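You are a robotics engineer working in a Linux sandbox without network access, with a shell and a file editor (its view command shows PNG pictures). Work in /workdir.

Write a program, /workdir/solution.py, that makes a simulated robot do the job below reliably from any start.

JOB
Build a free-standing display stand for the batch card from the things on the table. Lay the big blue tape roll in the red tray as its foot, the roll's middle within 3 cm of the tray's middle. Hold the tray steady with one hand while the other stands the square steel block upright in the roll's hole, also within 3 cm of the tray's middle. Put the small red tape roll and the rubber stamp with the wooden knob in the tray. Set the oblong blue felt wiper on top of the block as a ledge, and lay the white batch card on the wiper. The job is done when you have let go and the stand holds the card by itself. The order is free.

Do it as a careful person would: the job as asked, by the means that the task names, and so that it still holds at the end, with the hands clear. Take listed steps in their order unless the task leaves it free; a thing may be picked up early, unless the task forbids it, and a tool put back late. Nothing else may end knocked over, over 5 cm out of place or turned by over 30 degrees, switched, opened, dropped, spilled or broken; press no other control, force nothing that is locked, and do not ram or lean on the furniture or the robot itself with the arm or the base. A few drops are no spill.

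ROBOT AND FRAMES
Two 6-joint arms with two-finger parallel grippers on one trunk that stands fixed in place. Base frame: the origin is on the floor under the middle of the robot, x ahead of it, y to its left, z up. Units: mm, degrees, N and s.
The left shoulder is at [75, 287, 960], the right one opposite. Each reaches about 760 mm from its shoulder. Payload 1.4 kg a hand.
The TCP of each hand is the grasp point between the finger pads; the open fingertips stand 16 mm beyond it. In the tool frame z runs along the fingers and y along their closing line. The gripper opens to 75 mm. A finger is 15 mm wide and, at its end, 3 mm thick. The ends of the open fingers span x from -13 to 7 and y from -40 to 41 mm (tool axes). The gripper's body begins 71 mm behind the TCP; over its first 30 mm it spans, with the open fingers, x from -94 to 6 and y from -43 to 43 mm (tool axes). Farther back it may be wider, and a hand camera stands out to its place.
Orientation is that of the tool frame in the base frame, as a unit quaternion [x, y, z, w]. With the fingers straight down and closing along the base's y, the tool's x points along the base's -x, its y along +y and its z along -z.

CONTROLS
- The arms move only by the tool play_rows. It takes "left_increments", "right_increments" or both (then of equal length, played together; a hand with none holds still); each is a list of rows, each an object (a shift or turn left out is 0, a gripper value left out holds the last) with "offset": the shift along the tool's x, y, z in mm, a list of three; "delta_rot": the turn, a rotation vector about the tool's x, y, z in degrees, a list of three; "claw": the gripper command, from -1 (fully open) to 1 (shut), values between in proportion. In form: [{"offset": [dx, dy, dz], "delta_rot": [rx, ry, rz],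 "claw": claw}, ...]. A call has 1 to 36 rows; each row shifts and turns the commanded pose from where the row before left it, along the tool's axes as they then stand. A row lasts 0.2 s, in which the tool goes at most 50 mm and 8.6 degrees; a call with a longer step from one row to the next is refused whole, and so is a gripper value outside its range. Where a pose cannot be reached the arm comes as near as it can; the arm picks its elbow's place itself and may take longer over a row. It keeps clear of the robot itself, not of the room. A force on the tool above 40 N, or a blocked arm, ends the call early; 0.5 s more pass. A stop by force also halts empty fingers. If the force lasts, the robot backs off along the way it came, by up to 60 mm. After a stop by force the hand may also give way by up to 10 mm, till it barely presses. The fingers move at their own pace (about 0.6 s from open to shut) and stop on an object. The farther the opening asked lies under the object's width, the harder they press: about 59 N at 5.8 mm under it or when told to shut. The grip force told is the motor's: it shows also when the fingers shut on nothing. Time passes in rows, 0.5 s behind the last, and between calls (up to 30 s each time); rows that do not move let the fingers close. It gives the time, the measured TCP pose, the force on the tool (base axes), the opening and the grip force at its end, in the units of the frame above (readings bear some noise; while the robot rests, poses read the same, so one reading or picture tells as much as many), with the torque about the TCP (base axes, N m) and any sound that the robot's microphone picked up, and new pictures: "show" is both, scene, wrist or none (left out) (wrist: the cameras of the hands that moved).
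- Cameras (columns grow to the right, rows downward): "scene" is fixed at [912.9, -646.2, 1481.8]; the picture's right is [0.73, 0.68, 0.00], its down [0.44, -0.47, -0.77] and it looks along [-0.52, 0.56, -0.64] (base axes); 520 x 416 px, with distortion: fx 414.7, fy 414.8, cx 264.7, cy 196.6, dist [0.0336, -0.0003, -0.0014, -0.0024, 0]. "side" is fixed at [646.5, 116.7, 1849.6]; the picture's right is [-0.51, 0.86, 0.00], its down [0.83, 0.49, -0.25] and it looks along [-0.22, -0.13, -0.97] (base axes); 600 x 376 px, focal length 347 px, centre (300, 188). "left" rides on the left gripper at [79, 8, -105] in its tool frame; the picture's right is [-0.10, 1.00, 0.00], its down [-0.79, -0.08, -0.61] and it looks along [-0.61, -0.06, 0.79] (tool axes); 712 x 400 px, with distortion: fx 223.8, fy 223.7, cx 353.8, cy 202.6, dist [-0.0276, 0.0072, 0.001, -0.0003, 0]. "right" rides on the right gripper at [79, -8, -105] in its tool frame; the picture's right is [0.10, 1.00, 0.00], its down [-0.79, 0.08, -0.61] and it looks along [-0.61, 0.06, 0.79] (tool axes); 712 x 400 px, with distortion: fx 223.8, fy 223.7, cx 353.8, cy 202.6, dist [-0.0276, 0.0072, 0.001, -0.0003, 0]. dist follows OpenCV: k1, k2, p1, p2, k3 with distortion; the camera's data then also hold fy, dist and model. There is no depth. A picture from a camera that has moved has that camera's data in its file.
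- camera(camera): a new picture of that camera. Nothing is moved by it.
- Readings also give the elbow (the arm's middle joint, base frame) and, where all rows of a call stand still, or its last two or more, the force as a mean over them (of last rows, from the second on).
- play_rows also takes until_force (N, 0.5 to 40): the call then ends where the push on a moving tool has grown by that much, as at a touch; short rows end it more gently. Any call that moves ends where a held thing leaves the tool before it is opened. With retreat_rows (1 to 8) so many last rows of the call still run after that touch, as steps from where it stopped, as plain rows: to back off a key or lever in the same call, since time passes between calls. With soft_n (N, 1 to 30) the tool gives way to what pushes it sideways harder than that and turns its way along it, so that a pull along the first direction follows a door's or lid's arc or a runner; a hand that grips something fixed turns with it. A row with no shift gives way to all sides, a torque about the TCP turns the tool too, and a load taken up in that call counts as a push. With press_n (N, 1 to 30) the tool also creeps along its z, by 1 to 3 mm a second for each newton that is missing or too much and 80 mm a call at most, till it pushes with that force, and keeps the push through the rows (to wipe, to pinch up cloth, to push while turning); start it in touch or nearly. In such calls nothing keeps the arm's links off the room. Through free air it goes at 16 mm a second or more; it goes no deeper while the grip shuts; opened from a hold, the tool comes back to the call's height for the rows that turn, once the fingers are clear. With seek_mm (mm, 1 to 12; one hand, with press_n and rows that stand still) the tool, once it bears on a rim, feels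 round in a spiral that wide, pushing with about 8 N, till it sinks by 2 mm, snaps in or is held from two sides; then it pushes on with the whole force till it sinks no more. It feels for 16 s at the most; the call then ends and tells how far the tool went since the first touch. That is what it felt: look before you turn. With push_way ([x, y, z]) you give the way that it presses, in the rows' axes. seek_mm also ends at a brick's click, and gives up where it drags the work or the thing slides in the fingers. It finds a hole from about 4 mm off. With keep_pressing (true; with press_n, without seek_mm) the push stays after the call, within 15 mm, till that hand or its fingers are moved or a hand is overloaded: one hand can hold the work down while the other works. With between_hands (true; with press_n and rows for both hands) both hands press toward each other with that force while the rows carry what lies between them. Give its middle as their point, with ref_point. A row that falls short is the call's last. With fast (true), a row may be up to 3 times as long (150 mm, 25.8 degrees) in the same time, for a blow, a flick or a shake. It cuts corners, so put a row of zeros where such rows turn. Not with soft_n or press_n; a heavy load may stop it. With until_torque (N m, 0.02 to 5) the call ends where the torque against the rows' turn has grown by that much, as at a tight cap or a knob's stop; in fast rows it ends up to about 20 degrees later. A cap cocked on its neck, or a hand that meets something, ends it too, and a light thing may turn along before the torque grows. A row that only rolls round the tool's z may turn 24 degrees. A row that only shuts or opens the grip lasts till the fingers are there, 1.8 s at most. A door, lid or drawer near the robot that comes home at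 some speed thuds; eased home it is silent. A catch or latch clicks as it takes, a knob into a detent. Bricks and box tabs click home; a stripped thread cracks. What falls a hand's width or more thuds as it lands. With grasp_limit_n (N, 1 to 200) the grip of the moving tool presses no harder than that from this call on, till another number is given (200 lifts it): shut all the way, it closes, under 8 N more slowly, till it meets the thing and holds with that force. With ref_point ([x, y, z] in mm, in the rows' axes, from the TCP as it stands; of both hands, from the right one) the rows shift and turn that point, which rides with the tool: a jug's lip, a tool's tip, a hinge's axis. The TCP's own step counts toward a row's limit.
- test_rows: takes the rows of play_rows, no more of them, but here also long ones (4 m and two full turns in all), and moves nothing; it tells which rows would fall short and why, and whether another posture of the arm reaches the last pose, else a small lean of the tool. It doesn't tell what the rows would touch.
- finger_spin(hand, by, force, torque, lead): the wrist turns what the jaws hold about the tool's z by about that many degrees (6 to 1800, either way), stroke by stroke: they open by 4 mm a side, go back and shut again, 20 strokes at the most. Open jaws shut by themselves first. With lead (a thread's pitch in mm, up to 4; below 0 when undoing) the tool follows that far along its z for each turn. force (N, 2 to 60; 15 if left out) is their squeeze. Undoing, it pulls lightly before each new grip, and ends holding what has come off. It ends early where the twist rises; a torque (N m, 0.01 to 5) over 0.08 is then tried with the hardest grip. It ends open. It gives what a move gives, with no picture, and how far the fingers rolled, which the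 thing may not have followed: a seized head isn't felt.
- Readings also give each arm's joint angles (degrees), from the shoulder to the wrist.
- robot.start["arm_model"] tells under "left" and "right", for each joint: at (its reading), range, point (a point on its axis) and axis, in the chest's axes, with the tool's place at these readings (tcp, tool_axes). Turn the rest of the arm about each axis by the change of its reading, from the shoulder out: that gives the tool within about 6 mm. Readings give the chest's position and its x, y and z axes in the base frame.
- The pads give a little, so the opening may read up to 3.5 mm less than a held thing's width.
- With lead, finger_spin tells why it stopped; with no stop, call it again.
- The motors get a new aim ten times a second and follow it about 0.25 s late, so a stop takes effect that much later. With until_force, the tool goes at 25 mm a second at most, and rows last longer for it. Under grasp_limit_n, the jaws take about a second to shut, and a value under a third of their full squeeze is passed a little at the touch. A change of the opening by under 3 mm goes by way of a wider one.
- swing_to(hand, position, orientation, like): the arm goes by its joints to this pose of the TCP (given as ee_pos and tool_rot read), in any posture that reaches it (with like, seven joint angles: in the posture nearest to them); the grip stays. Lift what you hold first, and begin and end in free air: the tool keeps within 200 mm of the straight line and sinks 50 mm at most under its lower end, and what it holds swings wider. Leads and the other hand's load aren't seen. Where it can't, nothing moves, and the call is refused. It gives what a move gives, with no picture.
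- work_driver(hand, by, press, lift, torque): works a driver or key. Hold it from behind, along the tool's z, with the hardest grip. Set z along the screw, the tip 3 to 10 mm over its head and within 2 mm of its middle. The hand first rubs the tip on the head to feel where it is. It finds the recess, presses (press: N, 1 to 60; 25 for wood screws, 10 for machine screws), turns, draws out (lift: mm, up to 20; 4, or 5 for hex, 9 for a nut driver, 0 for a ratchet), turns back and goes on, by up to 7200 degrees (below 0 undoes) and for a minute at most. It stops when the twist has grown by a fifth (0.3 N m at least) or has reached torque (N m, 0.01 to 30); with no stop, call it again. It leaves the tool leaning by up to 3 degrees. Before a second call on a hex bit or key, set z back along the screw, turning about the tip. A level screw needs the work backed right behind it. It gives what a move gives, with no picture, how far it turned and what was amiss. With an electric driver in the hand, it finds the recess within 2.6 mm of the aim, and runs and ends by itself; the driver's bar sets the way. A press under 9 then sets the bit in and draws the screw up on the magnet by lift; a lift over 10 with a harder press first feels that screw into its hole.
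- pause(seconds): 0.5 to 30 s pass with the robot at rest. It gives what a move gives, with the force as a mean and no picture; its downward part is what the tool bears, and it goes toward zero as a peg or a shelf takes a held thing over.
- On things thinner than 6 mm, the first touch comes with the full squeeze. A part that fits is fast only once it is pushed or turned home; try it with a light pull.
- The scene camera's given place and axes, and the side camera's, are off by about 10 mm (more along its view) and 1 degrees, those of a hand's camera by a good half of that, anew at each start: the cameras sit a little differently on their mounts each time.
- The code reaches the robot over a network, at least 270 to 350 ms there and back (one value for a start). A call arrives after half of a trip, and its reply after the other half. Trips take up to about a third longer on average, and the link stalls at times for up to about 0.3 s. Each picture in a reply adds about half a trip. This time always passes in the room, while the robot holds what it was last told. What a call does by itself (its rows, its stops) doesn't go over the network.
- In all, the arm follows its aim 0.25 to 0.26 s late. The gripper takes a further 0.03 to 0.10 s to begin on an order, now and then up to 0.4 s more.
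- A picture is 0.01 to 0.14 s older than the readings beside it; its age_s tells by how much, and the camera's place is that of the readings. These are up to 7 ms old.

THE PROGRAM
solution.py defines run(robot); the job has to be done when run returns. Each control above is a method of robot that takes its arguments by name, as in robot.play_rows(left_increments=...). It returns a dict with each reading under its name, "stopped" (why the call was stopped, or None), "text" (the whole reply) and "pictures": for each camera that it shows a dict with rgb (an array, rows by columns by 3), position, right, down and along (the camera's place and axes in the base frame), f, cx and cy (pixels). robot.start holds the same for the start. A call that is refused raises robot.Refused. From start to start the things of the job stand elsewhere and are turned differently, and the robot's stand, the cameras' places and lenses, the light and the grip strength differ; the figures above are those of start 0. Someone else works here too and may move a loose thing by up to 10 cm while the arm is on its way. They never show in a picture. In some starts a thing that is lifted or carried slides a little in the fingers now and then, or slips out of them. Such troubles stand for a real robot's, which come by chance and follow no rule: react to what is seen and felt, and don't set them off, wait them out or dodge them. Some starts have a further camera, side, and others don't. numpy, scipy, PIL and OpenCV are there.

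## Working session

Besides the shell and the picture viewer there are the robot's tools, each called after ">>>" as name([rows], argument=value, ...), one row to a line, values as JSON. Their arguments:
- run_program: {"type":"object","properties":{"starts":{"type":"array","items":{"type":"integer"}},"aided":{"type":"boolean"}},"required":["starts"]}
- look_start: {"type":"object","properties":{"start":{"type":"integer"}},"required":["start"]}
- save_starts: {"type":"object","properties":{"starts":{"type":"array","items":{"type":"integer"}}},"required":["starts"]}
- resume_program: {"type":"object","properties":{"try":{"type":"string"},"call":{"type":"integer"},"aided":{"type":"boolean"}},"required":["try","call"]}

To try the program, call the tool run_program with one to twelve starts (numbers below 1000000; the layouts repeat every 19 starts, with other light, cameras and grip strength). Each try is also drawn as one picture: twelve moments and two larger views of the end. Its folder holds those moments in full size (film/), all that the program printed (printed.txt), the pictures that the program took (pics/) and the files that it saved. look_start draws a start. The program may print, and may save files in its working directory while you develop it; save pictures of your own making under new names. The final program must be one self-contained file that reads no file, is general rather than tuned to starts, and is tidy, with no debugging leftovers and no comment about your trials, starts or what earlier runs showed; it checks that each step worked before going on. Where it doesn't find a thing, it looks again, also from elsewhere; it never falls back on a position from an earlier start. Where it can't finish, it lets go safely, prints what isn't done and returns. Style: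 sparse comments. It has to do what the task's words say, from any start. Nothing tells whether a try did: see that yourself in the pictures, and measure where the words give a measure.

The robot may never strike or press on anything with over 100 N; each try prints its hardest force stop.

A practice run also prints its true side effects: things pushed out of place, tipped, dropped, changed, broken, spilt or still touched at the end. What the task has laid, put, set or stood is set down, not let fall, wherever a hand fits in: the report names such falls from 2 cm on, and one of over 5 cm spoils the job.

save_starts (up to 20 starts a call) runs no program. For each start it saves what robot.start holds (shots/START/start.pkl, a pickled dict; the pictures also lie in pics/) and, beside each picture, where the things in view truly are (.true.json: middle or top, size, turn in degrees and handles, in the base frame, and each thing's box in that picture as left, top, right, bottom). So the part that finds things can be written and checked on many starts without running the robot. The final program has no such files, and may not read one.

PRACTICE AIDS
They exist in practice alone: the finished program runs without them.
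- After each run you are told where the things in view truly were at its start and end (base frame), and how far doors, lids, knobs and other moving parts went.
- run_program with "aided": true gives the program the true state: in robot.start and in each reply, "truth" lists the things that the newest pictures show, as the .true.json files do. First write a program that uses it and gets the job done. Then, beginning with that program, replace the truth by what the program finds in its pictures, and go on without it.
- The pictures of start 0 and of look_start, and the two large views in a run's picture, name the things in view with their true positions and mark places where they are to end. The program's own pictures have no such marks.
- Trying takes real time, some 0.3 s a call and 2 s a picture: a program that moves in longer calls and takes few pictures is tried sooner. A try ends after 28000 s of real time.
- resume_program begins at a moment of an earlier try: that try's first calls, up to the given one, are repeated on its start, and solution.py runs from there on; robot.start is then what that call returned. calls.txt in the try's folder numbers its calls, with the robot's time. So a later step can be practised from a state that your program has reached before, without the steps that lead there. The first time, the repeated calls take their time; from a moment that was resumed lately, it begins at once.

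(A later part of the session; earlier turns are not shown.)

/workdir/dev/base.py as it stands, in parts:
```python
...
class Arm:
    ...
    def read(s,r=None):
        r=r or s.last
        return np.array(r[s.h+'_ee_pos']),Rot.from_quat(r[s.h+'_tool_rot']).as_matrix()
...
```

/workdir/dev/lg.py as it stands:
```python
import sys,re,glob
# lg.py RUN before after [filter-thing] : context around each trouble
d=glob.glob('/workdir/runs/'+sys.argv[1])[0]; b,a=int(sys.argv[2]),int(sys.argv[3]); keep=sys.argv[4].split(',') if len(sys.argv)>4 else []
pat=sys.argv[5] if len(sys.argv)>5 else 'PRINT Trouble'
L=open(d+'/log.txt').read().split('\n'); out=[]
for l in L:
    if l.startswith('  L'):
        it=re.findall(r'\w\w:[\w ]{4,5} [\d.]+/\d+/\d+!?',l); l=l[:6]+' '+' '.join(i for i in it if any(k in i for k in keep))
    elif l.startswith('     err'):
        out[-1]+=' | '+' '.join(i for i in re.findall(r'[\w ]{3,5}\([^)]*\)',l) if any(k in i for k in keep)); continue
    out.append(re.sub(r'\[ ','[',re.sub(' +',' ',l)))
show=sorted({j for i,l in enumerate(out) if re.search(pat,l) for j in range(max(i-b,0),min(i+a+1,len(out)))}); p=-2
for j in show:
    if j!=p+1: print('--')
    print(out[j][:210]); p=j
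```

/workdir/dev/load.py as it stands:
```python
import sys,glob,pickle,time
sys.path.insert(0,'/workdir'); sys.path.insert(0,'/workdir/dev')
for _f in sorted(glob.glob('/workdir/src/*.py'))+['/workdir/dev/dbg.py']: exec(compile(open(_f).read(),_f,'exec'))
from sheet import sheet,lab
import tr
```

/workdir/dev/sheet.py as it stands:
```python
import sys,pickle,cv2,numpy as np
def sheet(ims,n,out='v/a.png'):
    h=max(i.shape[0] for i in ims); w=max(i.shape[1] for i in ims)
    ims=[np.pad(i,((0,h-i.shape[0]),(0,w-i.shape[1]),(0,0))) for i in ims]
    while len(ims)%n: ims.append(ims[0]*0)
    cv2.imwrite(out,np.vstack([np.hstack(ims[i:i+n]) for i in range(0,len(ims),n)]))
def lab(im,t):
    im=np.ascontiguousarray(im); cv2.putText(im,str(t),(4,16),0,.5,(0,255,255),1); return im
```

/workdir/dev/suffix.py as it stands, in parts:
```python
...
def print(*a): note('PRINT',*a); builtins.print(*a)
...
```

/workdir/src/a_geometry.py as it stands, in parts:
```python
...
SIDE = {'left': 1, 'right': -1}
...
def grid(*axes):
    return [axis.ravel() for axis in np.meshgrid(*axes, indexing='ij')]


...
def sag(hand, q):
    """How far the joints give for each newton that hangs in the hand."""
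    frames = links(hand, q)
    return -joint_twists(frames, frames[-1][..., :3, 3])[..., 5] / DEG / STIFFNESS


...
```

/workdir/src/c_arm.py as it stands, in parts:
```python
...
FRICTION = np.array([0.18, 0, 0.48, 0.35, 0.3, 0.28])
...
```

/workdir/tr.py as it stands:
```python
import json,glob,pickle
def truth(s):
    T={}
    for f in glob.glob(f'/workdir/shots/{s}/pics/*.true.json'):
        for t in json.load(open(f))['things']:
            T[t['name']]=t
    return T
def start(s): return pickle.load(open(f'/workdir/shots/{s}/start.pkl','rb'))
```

```bash
cd /workdir; sed -i 's/^show=sorted({j for i,l in enumerate(out) if re.search(pat,l) for/hits=[i for i,l in enumerate(out) if re.search(pat,l)]\nif len(sys.argv)>6: hits=[hits[int(k)] for k in sys.argv[6].split(",")]\nshow=sorted({j for i in hits for/' dev/lg.py; python dev/lg.py 014_start20 7 0 'red r' 'PRINT Trouble' 0 | cut -c1-170;  python dev/lg.py 014_start27 14 0 'tray,blue,stamp' 'PRINT Trouble' 0| cut -c1-170; python dev/lg.py 014_start31 14 0 'tray,blue,block' 'PRINT Trouble' 0| cut -c1-170; python dev/lg.py 014_start33 14 0 'tray,blue' 'PRINT Trouble' 0| cut -c1-170
```

```text
--
#60 t141.8 left swing pos [650 349 857] q [1 53 61 29 20 -29] lag [-0.1 -0.1 0.5 -0.2 -0. -0.4] mm [1.3 0.9 2.4] F [-12 0 -5] gap 39.8 59.7
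#61 t142.8 left swing pos [651 349 858] q [1 53 61 28 20 -29] lag [-0.1 0. 0.4 0.1 -0. -0.4] mm [2.2 0.9 3.3] F [-15 -1 -8] gap 39.8 59.6
#62 t143.9 left swing pos [654 350 861] q [1 53 61 28 20 -29] lag [-0.2 0.1 0.4 0.8 0.3 -0.4] mm [5. 1.2 5.6] F [-7 0 -12] gap 39.8 60.6
#63 t145.0 left swing pos [654 349 862] q [1 53 61 28 20 -28] lag [-0.2 -1.3 -4.6 7.1 0.3 -0.5] mm [4.7 1.2 -28. ] F [6 0 -14] gap 39.8 59.3
#64 t146.1 left swing pos [652 349 881] q [1 52 59 32 20 -28] lag [-0.2 -0.1 -2.5 3.6 0.3 -0.5] mm [2.8 1.2 -9.6] F [-1 0 -16] gap 39.8 60.1
#65 t148.3 left swing pos [686 355 993] q [1 46 53 28 22 -28] lag [-0.2 5.8 3.7 7.1 -1.4 -0.5] mm [37.5 6.6 103.2] F [-1 0 -1] gap 0.0 45.4
 ODD #65 swing_to stopped (left hand): the held thing left the tool; the commanded pose is now the measured one ['stopped (left hand): the held thing left the tool; the c
PRINT Trouble: stopped (left hand): the held thing left the tool; the commanded pose is now the measured one
--
 L14 ri:tray 0.67/459/1 ri:blue 0.99/691/0 | blue (4,-4,1|0)  tray(2,-3,0|0) stamp(1,-5,-0|1)
#30 t87.4 right 4 pos [514 -40 837] q [29 51 65 42 3 1] lag [0. -0. -0.2 0.6 0.1 -0.3] mm [1.6 0.5 -0.5] F [5 4 -2] gap 17.3 56.1
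 L15 ri:tray 0.71/462/0 ri:blue 0.99/692/0 | blue (4,-4,1|0)  tray(2,-4,0|0) stamp(1,-5,-0|1)
 .. close_in [-0.8 -0.2 2. 0.2 -0.4 0.1] 0.4s
#32 t90.1 right 6 pos [510 -42 811] q [29 52 68 38 3 1] lag [-0. 0.3 -0.5 -0.2 0.1 -0.1] mm [-2.2 -1.2 0.4] F [-3 0 1] gap 17.3 55.8
 L16 ri:tray 0.80/402/1 ri:blue 0.92/692/0 | blue (3,-5,-0|0)  tray(2,-4,0|-0) stamp(1,-5,-0|1)
#34 t92.3 right 4 pos [517 -40 811] q [29 53 66 38 3 1] lag [0. -0.4 0.8 0.2 0.1 0.4] mm [3.9 1.3 0.7] F [-2 0 0] gap 17.3 56.0
 L17 ri:tray 0.78/391/0 ri:blue 0.93/692/0 | blue (3,-4,0|0)  tray(2,-4,0|-0) stamp(1,-5,-0|1)
#36 t94.5 right 4 pos [510 -42 806] q [29 53 68 38 3 2] lag [0.1 -0.1 -1. 0.3 -0.2 -0.3] mm [-3.9 -1.9 -5.2] F [4 2 -2] gap 17.3 55.7
 L18 ri:tray 0.67/391/1 ri:blue 0.91/692/0 | blue (3,-3,0|0)  tray(2,-4,0|-0) stamp(1,-5,-0|1)
#38 t96.9 right 4 pos [517 -37 818] q [29 52 67 38 3 1] lag [-0.1 0.3 0.9 -0. 0. 0.1] mm [4.5 3.1 7.1] F [5 3 -2] gap 17.3 55.5
 L19 ri:tray 0.74/403/2 ri:blue 0.98/692/0 | blue (3,-3,0|0)  tray(2,-4,0|-0) stamp(1,-5,-0|1)
#40 t99.2 right 4 pos [506 -42 808] q [29 52 68 38 3 1] lag [-0. 0.1 -0.8 -0.4 0. 0.1] mm [-5.1 -3. -3.7] F [-6 -2 0] gap 17.3 56.0
 L20 ri:tray 0.73/401/0 ri:blue 0.91/693/0 | blue (3,-3,-0|0)  tray(2,-4,0|-0) stamp(1,-5,-0|1)
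PRINT Trouble: the right hand does not get to its place
--
#79 t170.5 left swing pos [594 -144 891] q [-41 76 19 31 6 0] lag [0. 1.5 2.9 1.4 -0.5 -0.3] mm [11.5 -8.6 41.9] F [1 -1 -1] gap 39.7 50.0
 L28 le:tray 0.86/408/1 le:blue 0.96/530/2 le:block 0.84/368/1 | blue (7,-7,0|0)  tray(9,-7,0|-0) block(9,-7,-1|-1)
#81 t172.3 left swing pos [593 -144 892] q [-41 75 19 31 6 0] lag [0. -1.2 2.8 -2.3 0.1 -1. ] mm [-1.2 1. 0.1] F [-2 2 -2] gap 39.7 50.1
#82 t173.5 left swing pos [594 -144 893] q [-41 74 23 28 6 -1] lag [0. 0.6 -0.9 0. -0.3 -0.4] mm [-0.7 1.5 1.1] F [-4 5 -7] gap 39.7 50.4
 L29 le:tray 0.87/408/0 le:blue 0.96/523/2 le:block 0.80/368/0 | blue (6,-5,0|0)  tray(9,-7,0|0) block(7,-6,-0|-2)
#84 t175.4 left swing pos [594 -144 891] q [-41 73 24 28 6 -1] lag [-0.1 0. -1.8 -0.7 0.1 -0.5] mm [-4.2 4.8 -15.1] F [9 -8 -4] gap 39.7 50.0
#85 t176.6 left swing pos [595 -143 893] q [-41 73 24 28 6 -1] lag [-0.2 0.2 -1.8 -0.5 -0. 0.2] mm [-2.9 5. -12.1] F [-5 4 -6] gap 39.7 49.8
 L30 le:tray 0.86/398/0 le:blue 0.95/527/1 le:block 0.87/360/1 | blue (6,-5,0|0)  tray(9,-6,0|0) block(8,-7,1|-2)
#87 t178.5 left swing pos [595 -143 894] q [-41 73 24 28 7 -2] lag [-0.2 -3. 4.9 -4.5 -0.1 0.2] mm [-2. 4.5 -12.9] F [-6 6 -8] gap 39.7 50.4
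#88 t179.6 left swing pos [594 -144 874] q [-41 73 27 25 6 -2] lag [-0.1 -3.2 1.5 -1.5 0. 0.4] mm [-3.2 3.3 -31.4] F [8 -6 -10] gap 39.7 50.0
 L31 le:tray 0.93/401/1 le:blue 0.99/593/13 le:block 0.77/208/0 | blue (6,-6,0|0)  tray(9,-7,0|0) block(7,-7,-0|-2)
#90 t181.5 left swing pos [593 -143 873] q [-41 72 29 24 6 -2] lag [-0.1 -2.8 -0.2 -0.6 0.2 0.4] mm [-4. 3.7 -35.7] F [-7 5 -12] gap 39.7 49.9
#91 t182.7 left swing pos [592 -144 882] q [-41 71 30 24 6 -1] lag [0. -1.5 -1. -0.6 0.5 0.2] mm [-5.5 2.5 -26.3] F [15 -14 -13] gap 39.7 49.9
 L32 le:tray 0.86/411/1 le:blue 0.97/560/9 le:block 0.80/240/1 | blue (7,-6,0|0)  tray(9,-6,0|0) block(7,-7,-0|-2)
PRINT Trouble: the left hand does not get to its place
--
 L14 ri:tray 0.88/334/1 ri:blue 0.63/604/0 | blue (7,4,-1|0)  tray(5,7,0|0)
 .. close_in [0.3 -2.3 2.6 -0.1 -0.3 -0.7] 0.2s
#30 t85.3 right 6 pos [622 -28 814] q [31 66 48 28 -26 32] lag [0. 0.2 -0.1 0.1 0. -0.1] mm [0.5 0.2 1.7] F [0 0 1] gap 19.0 52.3
 L15  | blue (6,5,-1|0)  tray(5,7,0|0)
 L16 sc:tray 1.00/395/0 sc:blue 0.95/205/1 le:tray 0.93/164/0 | blue (5,7,-1|0)  tray(5,6,0|-0)
#34 t88.8 right 4 pos [622 -31 810] q [30 66 50 27 -26 32] lag [0. -0.5 0.5 -0.5 -0.2 -0.2] mm [-0.7 -0.2 -2.9] F [6 4 -3] gap 19.1 52.6
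 L17 ri:tray 0.93/160/4 | blue (4,4,-1|0)  tray(6,6,0|-0)
#36 t90.9 right 4 pos [627 -28 820] q [31 65 50 26 -27 32] lag [-0.1 0.5 -0. 0.5 0. 0. ] mm [2.1 2.2 5.7] F [-2 -2 -3] gap 19.1 51.8
 L18  | blue (5,5,-1|0)  tray(6,6,0|-0)
 L19 sc:tray 1.00/395/0 sc:blue 0.98/207/0 le:tray 0.98/163/0 | blue (4,6,-1|0)  tray(5,6,0|-0)
#40 t94.2 right 4 pos [623 -33 812] q [30 65 52 25 -26 32] lag [0.1 0.2 -0.6 0.1 -0.3 0.1] mm [-1.1 -1.7 -1.7] F [1 1 -2] gap 19.1 52.5
 L20 ri:tray 0.84/152/1 | blue (5,4,-2|0)  tray(6,6,0|-0)
#42 t96.3 right 4 pos [628 -29 822] q [30 65 50 25 -27 32] lag [-0. 0.1 1. -0.3 -0. 0. ] mm [3.3 2.2 7.5] F [-5 -4 0] gap 19.1 52.4
 L21 ri:tray 0.84/460/2 ri:blue 0.07/318/0! | blue (6,5,-2|0)  tray(6,6,0|-0)
PRINT Trouble: the right hand does not get to its place
```

```bash
cd /workdir && grep -B4 -m1 "left the" runs/011_start4/log.txt | cut -c1-200 | tr -s ' '; cat > dev/fr.py <<'E'
exec(open('/workdir/dev/load.py').read())
np.set_printoptions(precision=2)
D=[]
for d in sorted(glob.glob('/workdir/runs/01[34]_*')):
    R=pickle.load(open(d+'/rec.pkl','rb'))
    for h in SIDE:
        r=[x for x in R if x['h']==h]; rows=[]
        for a,b in zip(r,r[1:]):
            if b['k']!='play_rows' or a['k']!='play_rows' or b['load']!=a['load'] or b['load']>2 or b['held']!=a['held'] or b['held']=='tray': continue
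            if np.abs(b['cmd']-a['cmd']).max()<1e-3: continue
            g=sag(h,b['q']); m=FRICTION+np.abs(g)*[0,2.1,0,0,0,0]
            rows.append([b['q']-a['q'],b['cmd']-b['q']+b['load']*g,a['cmd']-a['q']+a['load']*sag(h,a['q']),a['head'],b['head'],m,b['aim']-a['q'],b['aim']-b['q']])
        rows=np.array(rows); D.append((d,h,rows))
pickle.dump(D,open('/tmp/fr.pkl','wb'))
F=[]
for d,h,rows in D:
    dq,e,e0,h0,h1,m,want,lag=rows.transpose(1,0,2); o=[]
    for j in range(6):
        p=e[(dq[:,j]>.15),j]; n=e[(dq[:,j]<-.15),j]; o.append((np.median(p)-np.median(n))/2/np.median(m[:,j]))
    F.append(o)
F=np.array(F); print('f/model mean',np.nanmean(F,0),'sd',np.nanstd(F,0)); print(np.corrcoef(F[~np.isnan(F).any(1)].T))
A=np.concatenate([r for _,_,r in D]); dq,e,e0,h0,h1,m,want,lag=A.transpose(1,0,2)
small=np.abs(want).max(1)<2.5
for j in range(6):
    print('j',j+1,'model %.2f'%np.median(m[:,j]))
    for nm,rev in (('same',1),('rev',-1)):
        o=[]
        for lo,hi in ((0.05,.15),(.15,.3),(.3,.6),(.6,1.2),(1.2,2.5)):
            s=small&(np.abs(want[:,j])>lo)&(np.abs(want[:,j])<=hi)&(h0[:,j]*np.sign(want[:,j])*rev>.9)
            x=(-lag[:,j]*np.sign(want[:,j]))[s]
            o.append('%3d %5.2f[%5.2f %5.2f]'%(s.sum(),*np.percentile(x,[50,16,84])) if s.sum()>3 else ' '*22)
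        print('  ',nm.ljust(4),' | '.join(o))
E
python dev/fr.py
```

```text
#14 t70.2 left 3 rows pos [527. 283. 852.] q [-2. 36. 86. 35. -4. 12.] lag [0.0, 0.0, 0.0, 0.1, 0.0, -0.3] mm [0.5 0.2 0.1] F [-5. -0. -0.] gap 39.9
#15 t74.3 left 16 rows pos [531. 282. 856.] q [-2. 36. 86. 34. -5. 12.] lag [-0.1, 0.3, 0.2, 0.7, 0.3, -0.3] mm [4.6 0. 4.1] F [ -1. -0. -10.] gap 39.9
#16 t77.8 left 13 rows pos [528. 282. 883.] q [-2. 35. 82. 41. -5. 12.] lag [0.0, -0.86, -0.56, 1.33, 0.3, -0.3] mm [ 1.6 -0.7 -8.4] F [ -0. 0. -14.] gap 39.9
#17 t81.7 left 15 rows pos [ 472. 284. 1025.] q [-2. 8. 90. 47. -5. 12.] lag [-0.2, 4.3, 2.0, 2.4, 0.1, 0.0] mm [14. 0.7 44.3] F [-0. 0. 1.] gap 0.0
 ODD #17 play_rows stopped in row 15 (left hand): the held thing left the tool; the commanded pose is now the measured one ['heard: thud, thud', 'stopped in row 15 (left hand): the held thing left th
f/model mean [-2.06  1.09  0.68  0.89 -0.09  1.68] sd [20.76  0.49  1.2   0.72  7.22  5.93]
[[ 1.    0.02  0.79 -0.67  1.   -1.  ]
 [ 0.02  1.    0.59  0.58  0.05 -0.03]
 [ 0.79  0.59  1.   -0.17  0.81 -0.8 ]
 [-0.67  0.58 -0.17  1.   -0.65  0.67]
 [ 1.    0.05  0.81 -0.65  1.   -1.  ]
 [-1.   -0.03 -0.8   0.67 -1.    1.  ]]
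j 1 model 0.18
   same  56 -0.00[-0.08  0.09] |  48 -0.01[-0.17  0.11] |  22 -0.04[-0.23  0.09] |   4 -0.29[-0.46 -0.08] |                       
   rev   37  0.02[-0.05  0.06] |  26  0.03[ 0.00  0.10] |   9 -0.07[-0.09  0.01] |   7 -0.12[-0.32  0.07] |                       
j 2 model 0.64
   same  21  0.04[-0.12  0.20] |  28  0.10[-0.05  0.25] |  40  0.07[-0.22  0.30] |  74 -0.12[-0.45  0.14] |  52 -0.09[-0.78  0.12]
   rev   26 -0.08[-0.14  0.01] |  30 -0.08[-0.18  0.14] |  21 -0.12[-0.22  0.14] |  12 -0.18[-0.45  0.18] |                       
j 3 model 0.48
   same  23  0.14[-0.01  0.57] |  22  0.02[-0.16  0.33] |  34  0.10[-0.27  0.59] |  44 -0.12[-0.39  0.34] |  35 -0.15[-0.93  0.26]
   rev   14 -0.05[-0.24  0.26] |  20  0.13[-0.33  0.67] |  45  0.52[ 0.01  0.76] |  58  0.49[ 0.13  0.98] |  31  0.63[ 0.04  0.93]
j 4 model 0.35
   same  20  0.41[-0.02  0.68] |  20  0.44[-0.16  0.94] |  34  0.39[-0.29  0.70] |  37 -0.11[-0.72  0.28] | 106  0.02[-0.43  0.46]
   rev   14 -0.11[-0.48  0.35] |  18  0.02[-0.36  0.28] |  27  0.15[-0.30  0.59] |  33  0.12[-0.51  0.55] |  28  0.09[-0.93  0.42]
j 5 model 0.30
   same  34 -0.01[-0.12  0.13] |  23 -0.06[-0.20  0.15] |  34 -0.12[-0.50  0.17] |   9 -0.27[-0.67  0.19] |   6 -0.58[-1.17 -0.05]
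   rev   41 -0.07[-0.13  0.04] |  38  0.05[-0.06  0.25] |  42  0.06[-0.16  0.25] |   7 -0.01[-0.12  0.32] |   5 -0.10[-0.77  0.19]
j 6 model 0.28
   same  40  0.04[-0.07  0.19] |  27  0.06[-0.17  0.20] |  22  0.05[-0.15  0.24] |  11 -0.09[-0.28  0.01] |                       
   rev   35 -0.06[-0.13  0.05] |  46 -0.05[-0.15  0.17] |  26  0.10[-0.06  0.29] |   9 -0.03[-0.12  0.25] |   5 -0.08[-0.20  0.10]
```

```bash
cd /workdir && cat > dev/fr2.py <<'E'
import pickle,numpy as np
np.set_printoptions(precision=2,suppress=True,linewidth=200)
import matplotlib; matplotlib.use('Agg'); import matplotlib.pyplot as plt
D=pickle.load(open('/tmp/fr.pkl','rb'))
A=np.concatenate([r for d,_,r in D if not any(k in d for k in('start10','start29','start24','start22','start25','start20'))]); dq,e,e0,h0,h1,m,want,lag=A.transpose(1,0,2)
big=np.abs(want).max(1)
fig,ax=plt.subplots(2,3,figsize=(14,8))
for j,a in enumerate(ax.ravel()):
    for lo,hi,c in((0,2.5,'r'),(2.5,15,'b')):
        s=(big>lo)&(big<hi)&(np.abs(h0[:,j])>.9); g=np.sign(h0[s,j])
        a.plot((dq[s,j]+e[s,j]-e0[s,j])*g,dq[s,j]*g,c+'.',ms=3)
    a.plot([-4,4],[-4,4],'k',lw=.5); a.plot([-4,0],np.array([-4,0])+2*np.median(m[:,j]),'g',lw=.5); a.set_xlim(-4,3); a.set_ylim(-3.5,3); a.grid(); a.set_title('j%d'%(j+1))
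plt.tight_layout(); plt.savefig('/workdir/v/a.png',dpi=85)
E
python dev/fr2.py
```

```text
Traceback (most recent call last):
  File "/workdir/dev/fr2.py", line 3, in <module>
    import matplotlib; matplotlib.use('Agg'); import matplotlib.pyplot as plt
    ^^^^^^^^^^^^^^^^^
ModuleNotFoundError: No module named 'matplotlib'
```

View /workdir/v/a.png

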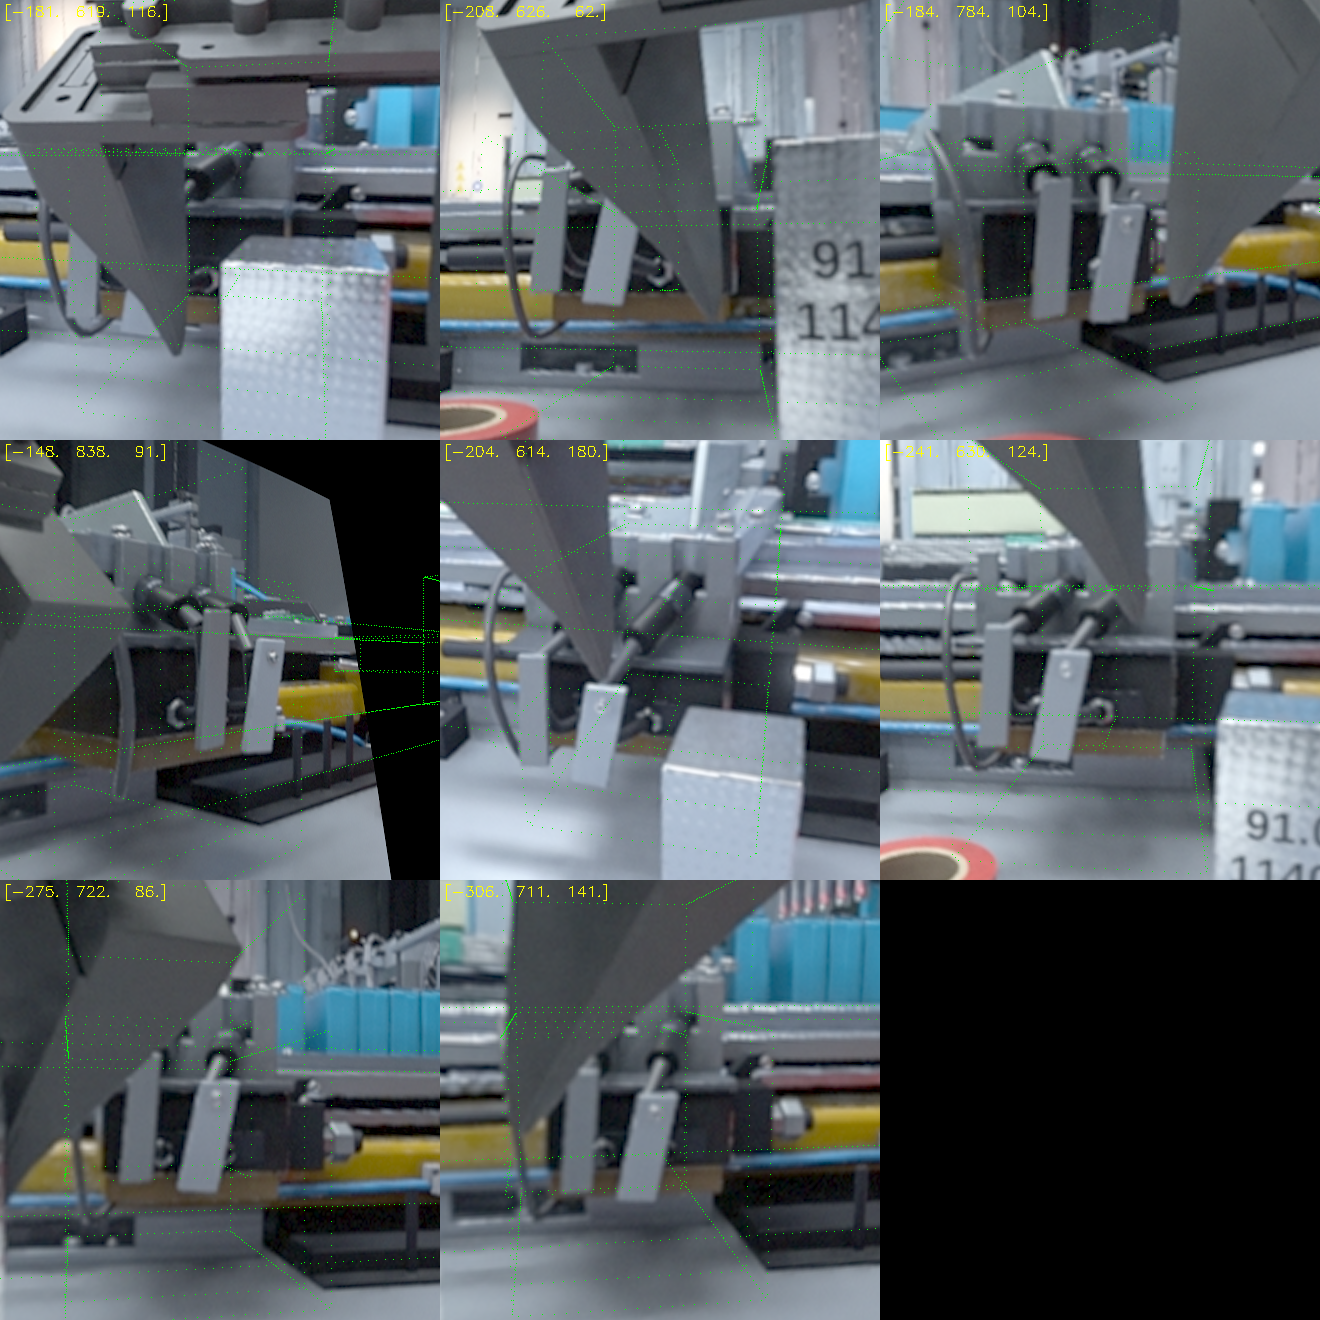

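```bash
cd /workdir && cat > dev/fr2.py <<'E'
import pickle,numpy as np,cv2
D=pickle.load(open('/tmp/fr.pkl','rb'))
A=np.concatenate([r for d,_,r in D if not any(k in d for k in('start10','start29','start24','start22','start25','start20'))]); dq,e,e0,h0,h1,m,want,lag=A.transpose(1,0,2)
big=np.abs(want).max(1); ims=[]
P=lambda x,y:(int((x+4)*55),int((3-y)*55))
for j in range(6):
    im=np.full((358,385,3),255,np.uint8)
    for k in range(-4,4): cv2.line(im,P(k,-4),P(k,4),(220,)*3 if k else (120,)*3); cv2.line(im,P(-4,k),P(4,k),(220,)*3 if k else (120,)*3)
    f=2*np.median(m[:,j]); cv2.line(im,P(-4,-4),P(4,4),(0,0,0)); cv2.line(im,P(-4,-4+f),P(-f,0),(0,160,0))
    for lo,hi,c in((2.5,15,(255,0,0)),(0,2.5,(0,0,255))):
        s=(big>lo)&(big<hi)&(np.abs(h0[:,j])>.9); g=np.sign(h0[s,j])
        for x,y in zip((dq[s,j]+e[s,j]-e0[s,j])*g,dq[s,j]*g): cv2.circle(im,P(x,y),1,c,-1)
    cv2.putText(im,'j%d'%(j+1),(5,20),0,.6,(0,0,0)); cv2.rectangle(im,(0,0),(384,357),(0,0,0)); ims.append(im)
cv2.imwrite('/workdir/v/a.png',np.vstack([np.hstack(ims[:3]),np.hstack(ims[3:])]))
E
python dev/fr2.py
```

```text
(no output)
```

View /workdir/v/a.png

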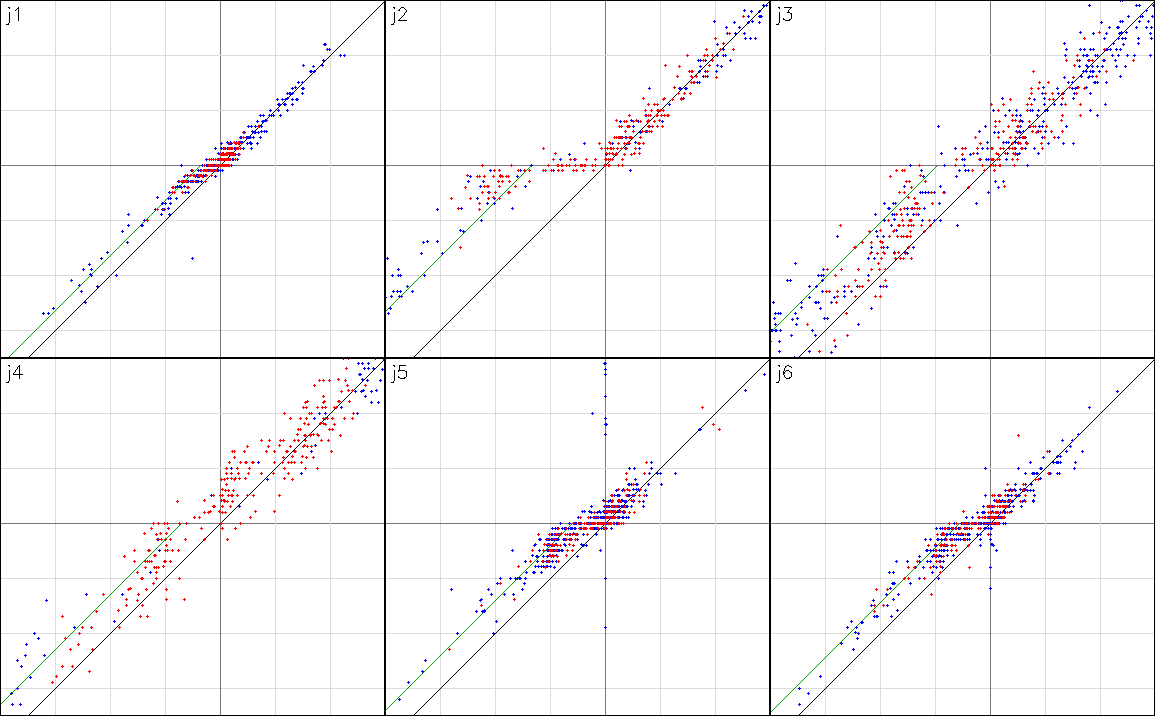

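```bash
cd /workdir && grep -n "best\|PRINT\|>> transfer\|>> put_back" runs/014_start31/log.txt | grep -v "100.0" | sed -n 3,60p | cut -c1-130 | awk '!s[substr($0,index($0,":"))]++'
```

```text
46:  .. best ('right', 'blue roll', 0.5, 'tilt 40', [8, 53, 74, 17, 21, -25]) 0.1s
66:  .. best ('right', 'blue roll', 0.1, 'tilt 40', [9, 52, 75, 16, 21, -24]) 0.1s
85:  .. best ('left', 'block', 3.0, 'tilt 55', [-42, 70, 39, 14, 6, 0]) 0.1s
86:  .. best ('right', 'tray', 0.5, 'tilt 45', [17, 18, 134, -16, -17, 21]) 0.1s
88:  .. best ('left', 'tray', 49.0, 'tilt 60', [-47, 41, 108, -24, 32, -17]) 0.1s
89:>> transfer ['block', 'blue roll']
141:  .. best ('left', 'block', 13.6, 'tilt 53', [-41, 72, 31, 20, 5, 0]) 0.0s
174:PRINT Trouble: the left hand does not get to its place
176:>> put_back ['left']
239:  .. best ('left', 'blue roll', 6.7, 'tilt 51', [-43, 75, 36, 15, -5, 8]) 0.1s
240:  .. best ('right', 'blue roll', 0.0, 'tilt 25', [12, 56, 63, 35, 0, 2]) 0.1s
241:>> transfer ['blue roll', 'tray']
266:  .. best ('right', 'blue roll', 0.0, 'tilt 25', [12, 56, 64, 34, 0, 2]) 0.1s
285:  .. best ('left', 'block', 2.7, 'tilt 55', [-42, 69, 40, 13, 6, 0]) 0.1s
286:  .. best ('right', 'tray', 0.5, 'tilt 45', [16, 18, 135, -16, -17, 20]) 0.1s
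288:  .. best ('left', 'tray', 53.1, 'tilt 60', [-47, 40, 109, -24, 32, -17]) 0.1s
335:  .. best ('left', 'block', 1.9, 'tilt 55', [-41, 68, 40, 14, 6, 0]) 0.0s
375:  .. best ('left', 'red roll', 1.0, 'tilt 48', [-50, 54, 73, 10, 28, -26]) 0.1s
377:>> transfer ['red roll', 'tray']
409:  .. best ('left', 'red roll', 0.4, 'tilt 48', [-50, 54, 74, 9, 29, -26]) 0.1s
432:  .. best ('right', 'stamp', 0.3, 'tilt 20', [16, 31, 96, 33, 6, -13]) 0.1s
433:>> transfer ['stamp', 'tray']
456:  .. best ('right', 'stamp', 0.4, 'tilt 20', [16, 31, 96, 32, 6, -13]) 0.1s
481:  .. best ('right', 'wiper', 1.1, 'tilt 35', [17, 42, 67, 34, 1, 2]) 0.1s
482:>> transfer ['wiper', 'block']
504:  .. best ('right', 'wiper', 0.0, 'tilt 35', [17, 42, 67, 34, 1, 2]) 0.0s
506:PRINT DROP wiper [ 590. -146.  937.]
509:PRINT Trouble: let fall on purpose
546:  .. best ('left', 'block', 9.7, 'tilt 75', [-30, 74, 43, -6, -51, 24]) 0.1s
547:  .. best ('right', 'tray', 0.6, 'tilt 30', [7, 58, 57, 34, -7, 15]) 0.1s
548:  .. best ('right', 'block', 4.1, 'tilt 30', [5, 62, 49, 60, 29, 107]) 0.1s
549:  .. best ('left', 'tray', 20.5, 'tilt 60', [-62, 72, 42, 18, 43, -30]) 0.1s
588:PRINT Trouble: the block has moved
628:  .. best ('right', 'tray', 2.6, 'tilt 35', [6, 61, 52, 31, -8, 14]) 0.1s
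629:  .. best ('right', 'block', 3.2, 'tilt 35', [17, 44, 76, 24, 1, 2]) 0.0s
630:  .. best ('left', 'tray', 18.3, 'tilt 60', [-62, 72, 42, 18, 43, -30]) 0.1s
631:  .. best ('left', 'block', 43.2, 'tilt 60', [26, 68, 56, 64, -60, -73]) 0.2s
632:  .. best ('right', 'block', 4.2, 'tilt 45', [-6, 30, 108, -4, -3, 5]) 0.2s
```

```bash
cd /workdir && python dev/lg.py 014_start31 2 12 'block,blue' ">> pick .'left', 'block'" 0 | cut -c1-160 | grep -v swing; python dev/lg.py 014_start31 8 6 'block,blue' ">> set_down .'left', 'block'" 0 | cut -c1-160; sed -n '510,660p' runs/014_start31/log.txt | grep "FIND \(blo\|wip\)\|PRINT" | cut -c1-220;  python dev/lg.py 014_start31 1 0 'block,wiper' "FIND tray was" 2 | cut -c1-200; python dev/lg.py 014_start31 5 0 'block' "PRINT Trouble: stopped" | cut -c1-160
```

```text
--
 .. close_in [-1.2 0.7 0.2 -0.2 -0.3 0.1] 0.6s
#49 t128.7 right 3 pos [460 -220 824] q [16 18 134 -16 -16 20] lag [0.2 0.1 0.3 -0.4 -0.2 -0. ] mm [1. -0.6 1.3] F [-1 0 -1] gap 3.1 30.4
>> pick ['left', 'block']
>> grasp ['left', 'block']
#50 t135.1 left 26 pos [643 103 914] q [-21 42 78 3 8 -2] lag [0.1 -0.1 -0.3 0.4 0.1 0. ] mm [-0.6 -1. -2. ] F [-5 3 1] gap 74.9 0.0
 L22 le:blue 1.00/141/0 le:block 0.83/355/0 | blue (7,-6,-0|0) block(9,-5,0|-1)
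#52 t138.1 left 7 pos [660 103 884] q [-20 48 74 0 8 -1] lag [0. -0.2 0.5 -0.8 -0.1 -0.1] mm [-0.1 0.5 -0.5] F [-6 2 1] gap 74.9 0.0
 L23 le:block 0.90/506/1 | blue (7,-6,-0|0) block(9,-4,0|-1)
 .. close_in [1.6 -3.2 -0.2 0.1 0.5 0.5] 0.2s
#54 t141.1 left 7 pos [675 104 856] q [-19 54 71 -2 7 -1] lag [-0.2 0.1 -0.5 0.1 0.2 0. ] mm [-1.3 1.7 -1.8] F [-9 3 1] gap 74.9 0.0
 L24 le:block 0.84/528/0 | blue (7,-6,-0|0) block(9,-4,0|-1)
#56 t143.5 left 4 pos [678 103 856] q [-20 55 70 -2 7 -1] lag [-0. -0.3 0.6 -0.3 0. 0.1] mm [1.5 -0.2 0.1] F [-7 2 0] gap 74.9 0.0
 L25 le:block 0.85/528/0 | blue (7,-6,-0|0) block(9,-4,0|-1)
 .. close_in [-0.2 0.6 1.2 0.1 -0.1 -0.1] 0.3s
#58 t146.1 left 3 pos [678 102 858] q [-20 55 70 -2 7 -1] lag [-0. -0. 0.1 -0.1 0.1 -0.1] mm [0.3 -0.1 0.4] F [-1 0 2] gap 39.7 50.1
--
#59 t147.3 left swing pos [678 102 859] q [-20 55 70 -2 7 -1] lag [0.1 0.1 0.2 -0.1 0. -0.1] mm [0.6 -1.1 2.2] F [-5 1 -2] gap 39.7 49.5
#60 t148.4 left swing pos [679 102 860] q [-20 54 70 -2 7 -1] lag [-0. 0.2 0.2 0. 0. -0.1] mm [1.4 -0.2 3.6] F [-8 2 -5] gap 39.7 50.0
#61 t149.7 left swing pos [680 103 862] q [-20 54 70 -2 8 -1] lag [-0. 0.3 0.2 0.1 -0.1 -0.1] mm [1.9 -0. 5. ] F [-8 2 -8] gap 39.7 50.3
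#62 t150.8 left swing pos [681 104 864] q [-19 54 70 -2 8 -1] lag [-0.1 0.4 0.2 0.3 -0.1 -0.2] mm [3. 0.9 6.8] F [-3 0 -10] gap 39.7 50.1
#63 t152.1 left swing pos [681 103 866] q [-20 54 69 -2 8 -1] lag [-0. -2.5 -2.3 5.9 -0.2 -0.3] mm [3.8 -0.3 -26. ] F [0 0 -15] gap 39.7 50.3
#64 t153.2 left swing pos [680 103 886] q [-20 52 69 1 8 -1] lag [-0. -0.4 -1.6 3.3 -0.1 -0.2] mm [2.5 -0.3 -5.9] F [0 0 -15] gap 39.7 50.2
#65 t154.4 left swing pos [680 102 895] q [-20 52 67 3 8 -1] lag [-0. 0.1 -0.3 1.4 -0.1 -0.2] mm [3. -0.4 3.2] F [-2 1 -15] gap 39.7 50.1
 L26 le:block 0.81/368/0 | blue (7,-6,0|0) block(9,-4,1|-1)
>> set_down ['left', 'block', 'blue roll']
 .. best ('left', 'block', 13.6, 'tilt 53', [-41, 72, 31, 20, 5, 0]) 0.0s
#67 t156.6 left swing pos [679 104 908] q [-19 50 67 4 8 -1] lag [-21.6 25.6 -45.2 30.1 -2.1 1.1] mm [99.2 235.9 49.8] F [4 -2 -14] gap 39.7 49.5
#68 t157.8 left swing pos [672 104 941] q [-20 46 67 8 8 -1] lag [-21.4 29.4 -45. 26.5 -2.2 1.1] mm [91.9 236.3 81.4] F [1 0 -14] gap 39.7 49.7
#69 t159.0 left swing pos [663 51 940] q [-24 50 58 14 8 -1] lag [-16.7 25.3 -36.4 20.3 -2.1 0.8] mm [83.2 182.6 81.6] F [-14 5 -13] gap 39.7 50.0
#70 t160.1 left swing pos [644 -5 932] q [-29 56 48 23 7 0] lag [-11.7 19.6 -25.5 11.5 -1.5 0.6] mm [63.7 126.6 72.5] F [-16 7 -14] gap 39.7 49.8
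#71 t161.4 left swing pos [614 -64 931] q [-35 61 37 30 6 0] lag [-6.2 14.7 -15. 4.1 -0.6 0.3] mm [34.6 67.2 72.5] F [-8 4 -13] gap 39.7 49.5
FIND wiper new [(-0.04, [583, -131, 784], 11), (-0.1, [582, -136, 784], 0), (-0.12, [586, -166, 779], 14), (-0.13, [588, -71, 803], 55)] 27.4s
FIND block was -0.19 [(0.5, [466, -26, 800], 48), (0.41, [768, -133, 806], 66), (0.41, [767, -171, 800], 62), (0.18, [533, -53, 802], 92)] 40.0s
PRINT Trouble: the block has moved
FIND wiper new [(-0.03, [584, -170, 785], 19), (-0.1, [580, -136, 788], 4), (-0.12, [597, -133, 784], 0), (-0.13, [596, -122, 779], 8)] 23.5s
FIND block was -0.01 [(0.32, [474, -22, 804], 61), (0.22, [468, -19, 797], 51), (0.18, [458, -52, 836], 83), (0.15, [541, -30, 816], 90)] 35.7s
PRINT Trouble: stopped in row 31 (right hand): the force on the tool passed its limit at 40 N (the readings are from after the stop) (hand on the other arm); the commanded pose is now the measured one
--
 L95 sc:block 0.23/68/0! | block(6,-7,0|-0)
FIND tray was 3.34 [] 0.1s
--
#349 t767.7 left 3 pos [451 -228 829] q [-62 72 41 19 43 -30] lag [-0. -0.2 0.2 -0.2 0.1 -0.2] mm [-0.2 0.5 -1.8] F [-3 5 2] gap 2.9 30.2
>> pick ['right', 'block']
>> grasp ['right', 'block']
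#350 t775.0 right 36 pos [475 -130 966] q [3 43 68 76 46 79] lag [0.2 10.1 0.4 -6.7 0.2 -0.1] mm [-10.6 -2.2 76.7] F [-2 1 -1] gap 74.8 0.0
 ODD #350 play_rows stopped in row 31 (right hand): the force on the tool passed its limit at 40 N (the readings are from after the stop) (hand on the other arm
PRINT Trouble: stopped in row 31 (right hand): the force on the tool passed its limit at 40 N (the readings are from after the stop) (hand on the other arm); th
```

```bash
cd /workdir && for s in 19 22 24 29 33; do echo "== $s"; awk '/PRINT DROP/{f=1} f' runs/014_start$s/log.txt | grep "FIND blo\|PRINT\|>> transfer\|>> grasp\|FIND tray" | head -14 | cut -c1-190; done; python - <<'E'
import pickle,glob
d=pickle.load(open(sorted(glob.glob('/workdir/runs/014_start19/look*.pkl'))[-1],'rb')); print(d['truth'].get('height gauge block'))
E
```

```text
== 19
PRINT DROP block [579. 228. 866.]
PRINT Trouble: let fall on purpose
FIND tray was 2.97 [] 0.1s
FIND block new [(0.78, [655, 101, 799], 54), (0.68, [666, 82, 799], 54), (0.54, [579, 228, 780], 0), (0.47, [726, 142, 830], 89)] 43.1s
>> transfer ['block', 'blue roll']
>> grasp ['right', 'tray']
>> grasp ['left', 'block']
PRINT Trouble: the block is not seen where it was
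FIND tray was 3.28 [] 0.1s
FIND block was -0.64 [(1.74, [680, 8, 804], 55), (1.49, [685, -1, 800], 55), (1.26, [691, 37, 802], 51), (1.1, [686, -27, 799], 55)] 42.5s
>> transfer ['block', 'blue roll']
>> grasp ['right', 'tray']
>> grasp ['left', 'block']
PRINT Trouble: the block is not seen where it was
== 22
PRINT DROP block [569. 115. 847.]
PRINT Trouble: let fall on purpose
FIND tray was 3.49 [] 0.1s
FIND block new [(1.21, [631, -18, 804], 52), (0.93, [563, 149, 799], 89), (0.9, [645, -40, 796], 54), (0.86, [638, 6, 801], 55)] 44.7s
>> transfer ['block', 'blue roll']
>> grasp ['left', 'tray']
>> grasp ['right', 'block']
PRINT Trouble: the right hand does not get to its place
FIND tray was 3.22 [] 0.1s
FIND block was -1.97 [(1.1, [646, -32, 795], 50), (0.89, [648, -31, 800], 47), (0.66, [686, 0, 831], 87), (0.6, [618, -4, 822], 95)] 40.0s
>> transfer ['block', 'blue roll']
>> grasp ['left', 'tray']
>> grasp ['right', 'block']
PRINT Trouble: the block is not seen where it was
== 24
PRINT DROP block [622.  23. 838.]
PRINT Trouble: let fall on purpose
FIND tray was 3.54 [] 0.1s
FIND block new [(1.19, [611, -27, 801], 76), (1.16, [611, -19, 805], 72), (0.96, [611, -24, 797], 55), (0.8, [611, -12, 810], 69)] 42.9s
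>> transfer ['blue roll', 'tray']
>> grasp ['right', 'blue roll']
PRINT Trouble: the right hand does not get to its place
FIND tray was 3.54 [] 0.1s
FIND block was -2.07 [(0.81, [593, -95, 805], 69), (0.72, [723, -36, 801], 57), (0.52, [725, 3, 800], 53), (0.5, [723, -17, 801], 55)] 44.9s
>> transfer ['blue roll', 'tray']
>> grasp ['right', 'blue roll']
PRINT Trouble: the right hand does not get to its place
FIND tray was 3.45 [] 0.1s
FIND block was 0.12 [(0.52, [728, 38, 798], 54), (0.47, [726, -40, 799], 59), (0.43, [724, 2, 800], 56), (0.39, [722, -62, 800], 56)] 40.2s
== 29
PRINT DROP block [550. -62. 837.]
PRINT Trouble: let fall on purpose
FIND tray was 3.02 [] 0.1s
FIND block new [(1.05, [529, -48, 801], 67), (0.77, [643, -63, 803], 44), (0.67, [639, -11, 800], 47), (0.67, [634, -33, 805], 46)] 43.4s
>> transfer ['blue roll', 'tray']
>> grasp ['right', 'blue roll']
PRINT Trouble: the right hand does not get to its place
FIND tray was 2.92 [] 0.1s
FIND block was 0.13 [(1.66, [513, -41, 803], 68), (1.55, [507, -56, 798], 59), (0.65, [648, -27, 798], 46), (0.4, [653, 1, 800], 46)] 42.8s
>> transfer ['blue roll', 'tray']
>> grasp ['right', 'blue roll']
PRINT Trouble: the right hand does not get to its place
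PRINT Trouble: stopped in row 13 (right hand): the force on the tool passed its limit at 40 N (the readings are from after the stop); the commanded pose is now the measured one
PRINT Trouble: stopped in row 4 (right hand): the force on the tool passed its limit at 40 N (the readings are from after the stop); the commanded pose is now the measured one
== 33
PRINT DROP block [651. 100. 847.]
PRINT Trouble: let fall on purpose
FIND tray was 3.85 [] 0.1s
FIND block new [(1.06, [731, -81, 800], 54), (0.92, [645, 162, 804], 89), (0.87, [655, 80, 801], 91), (0.6, [643, 157, 806], 87)] 44.8s
>> transfer ['blue roll', 'tray']
>> grasp ['left', 'blue roll']
>> transfer ['block', 'blue roll']
>> grasp ['left', 'tray']
>> grasp ['right', 'block']
PRINT Trouble: the block is not seen where it was
FIND tray was 3.81 [] 0.1s
FIND block was -0.00 [(0.89, [729, -65, 802], 56), (0.88, [730, -78, 800], 56), (0.52, [739, -33, 800], 55), (0.46, [742, -17, 799], 55)] 41.3s
>> transfer ['block', 'blue roll']
>> grasp ['left', 'tray']
{'name': 'height gauge block', 'centre': [612.0, 144.0, 823.0], 'size': [40.0, 40.0, 91.0], 'yaw': 179.0, 'tilt': 54, 'foot_top_z': [780.0, 866.0]}
```

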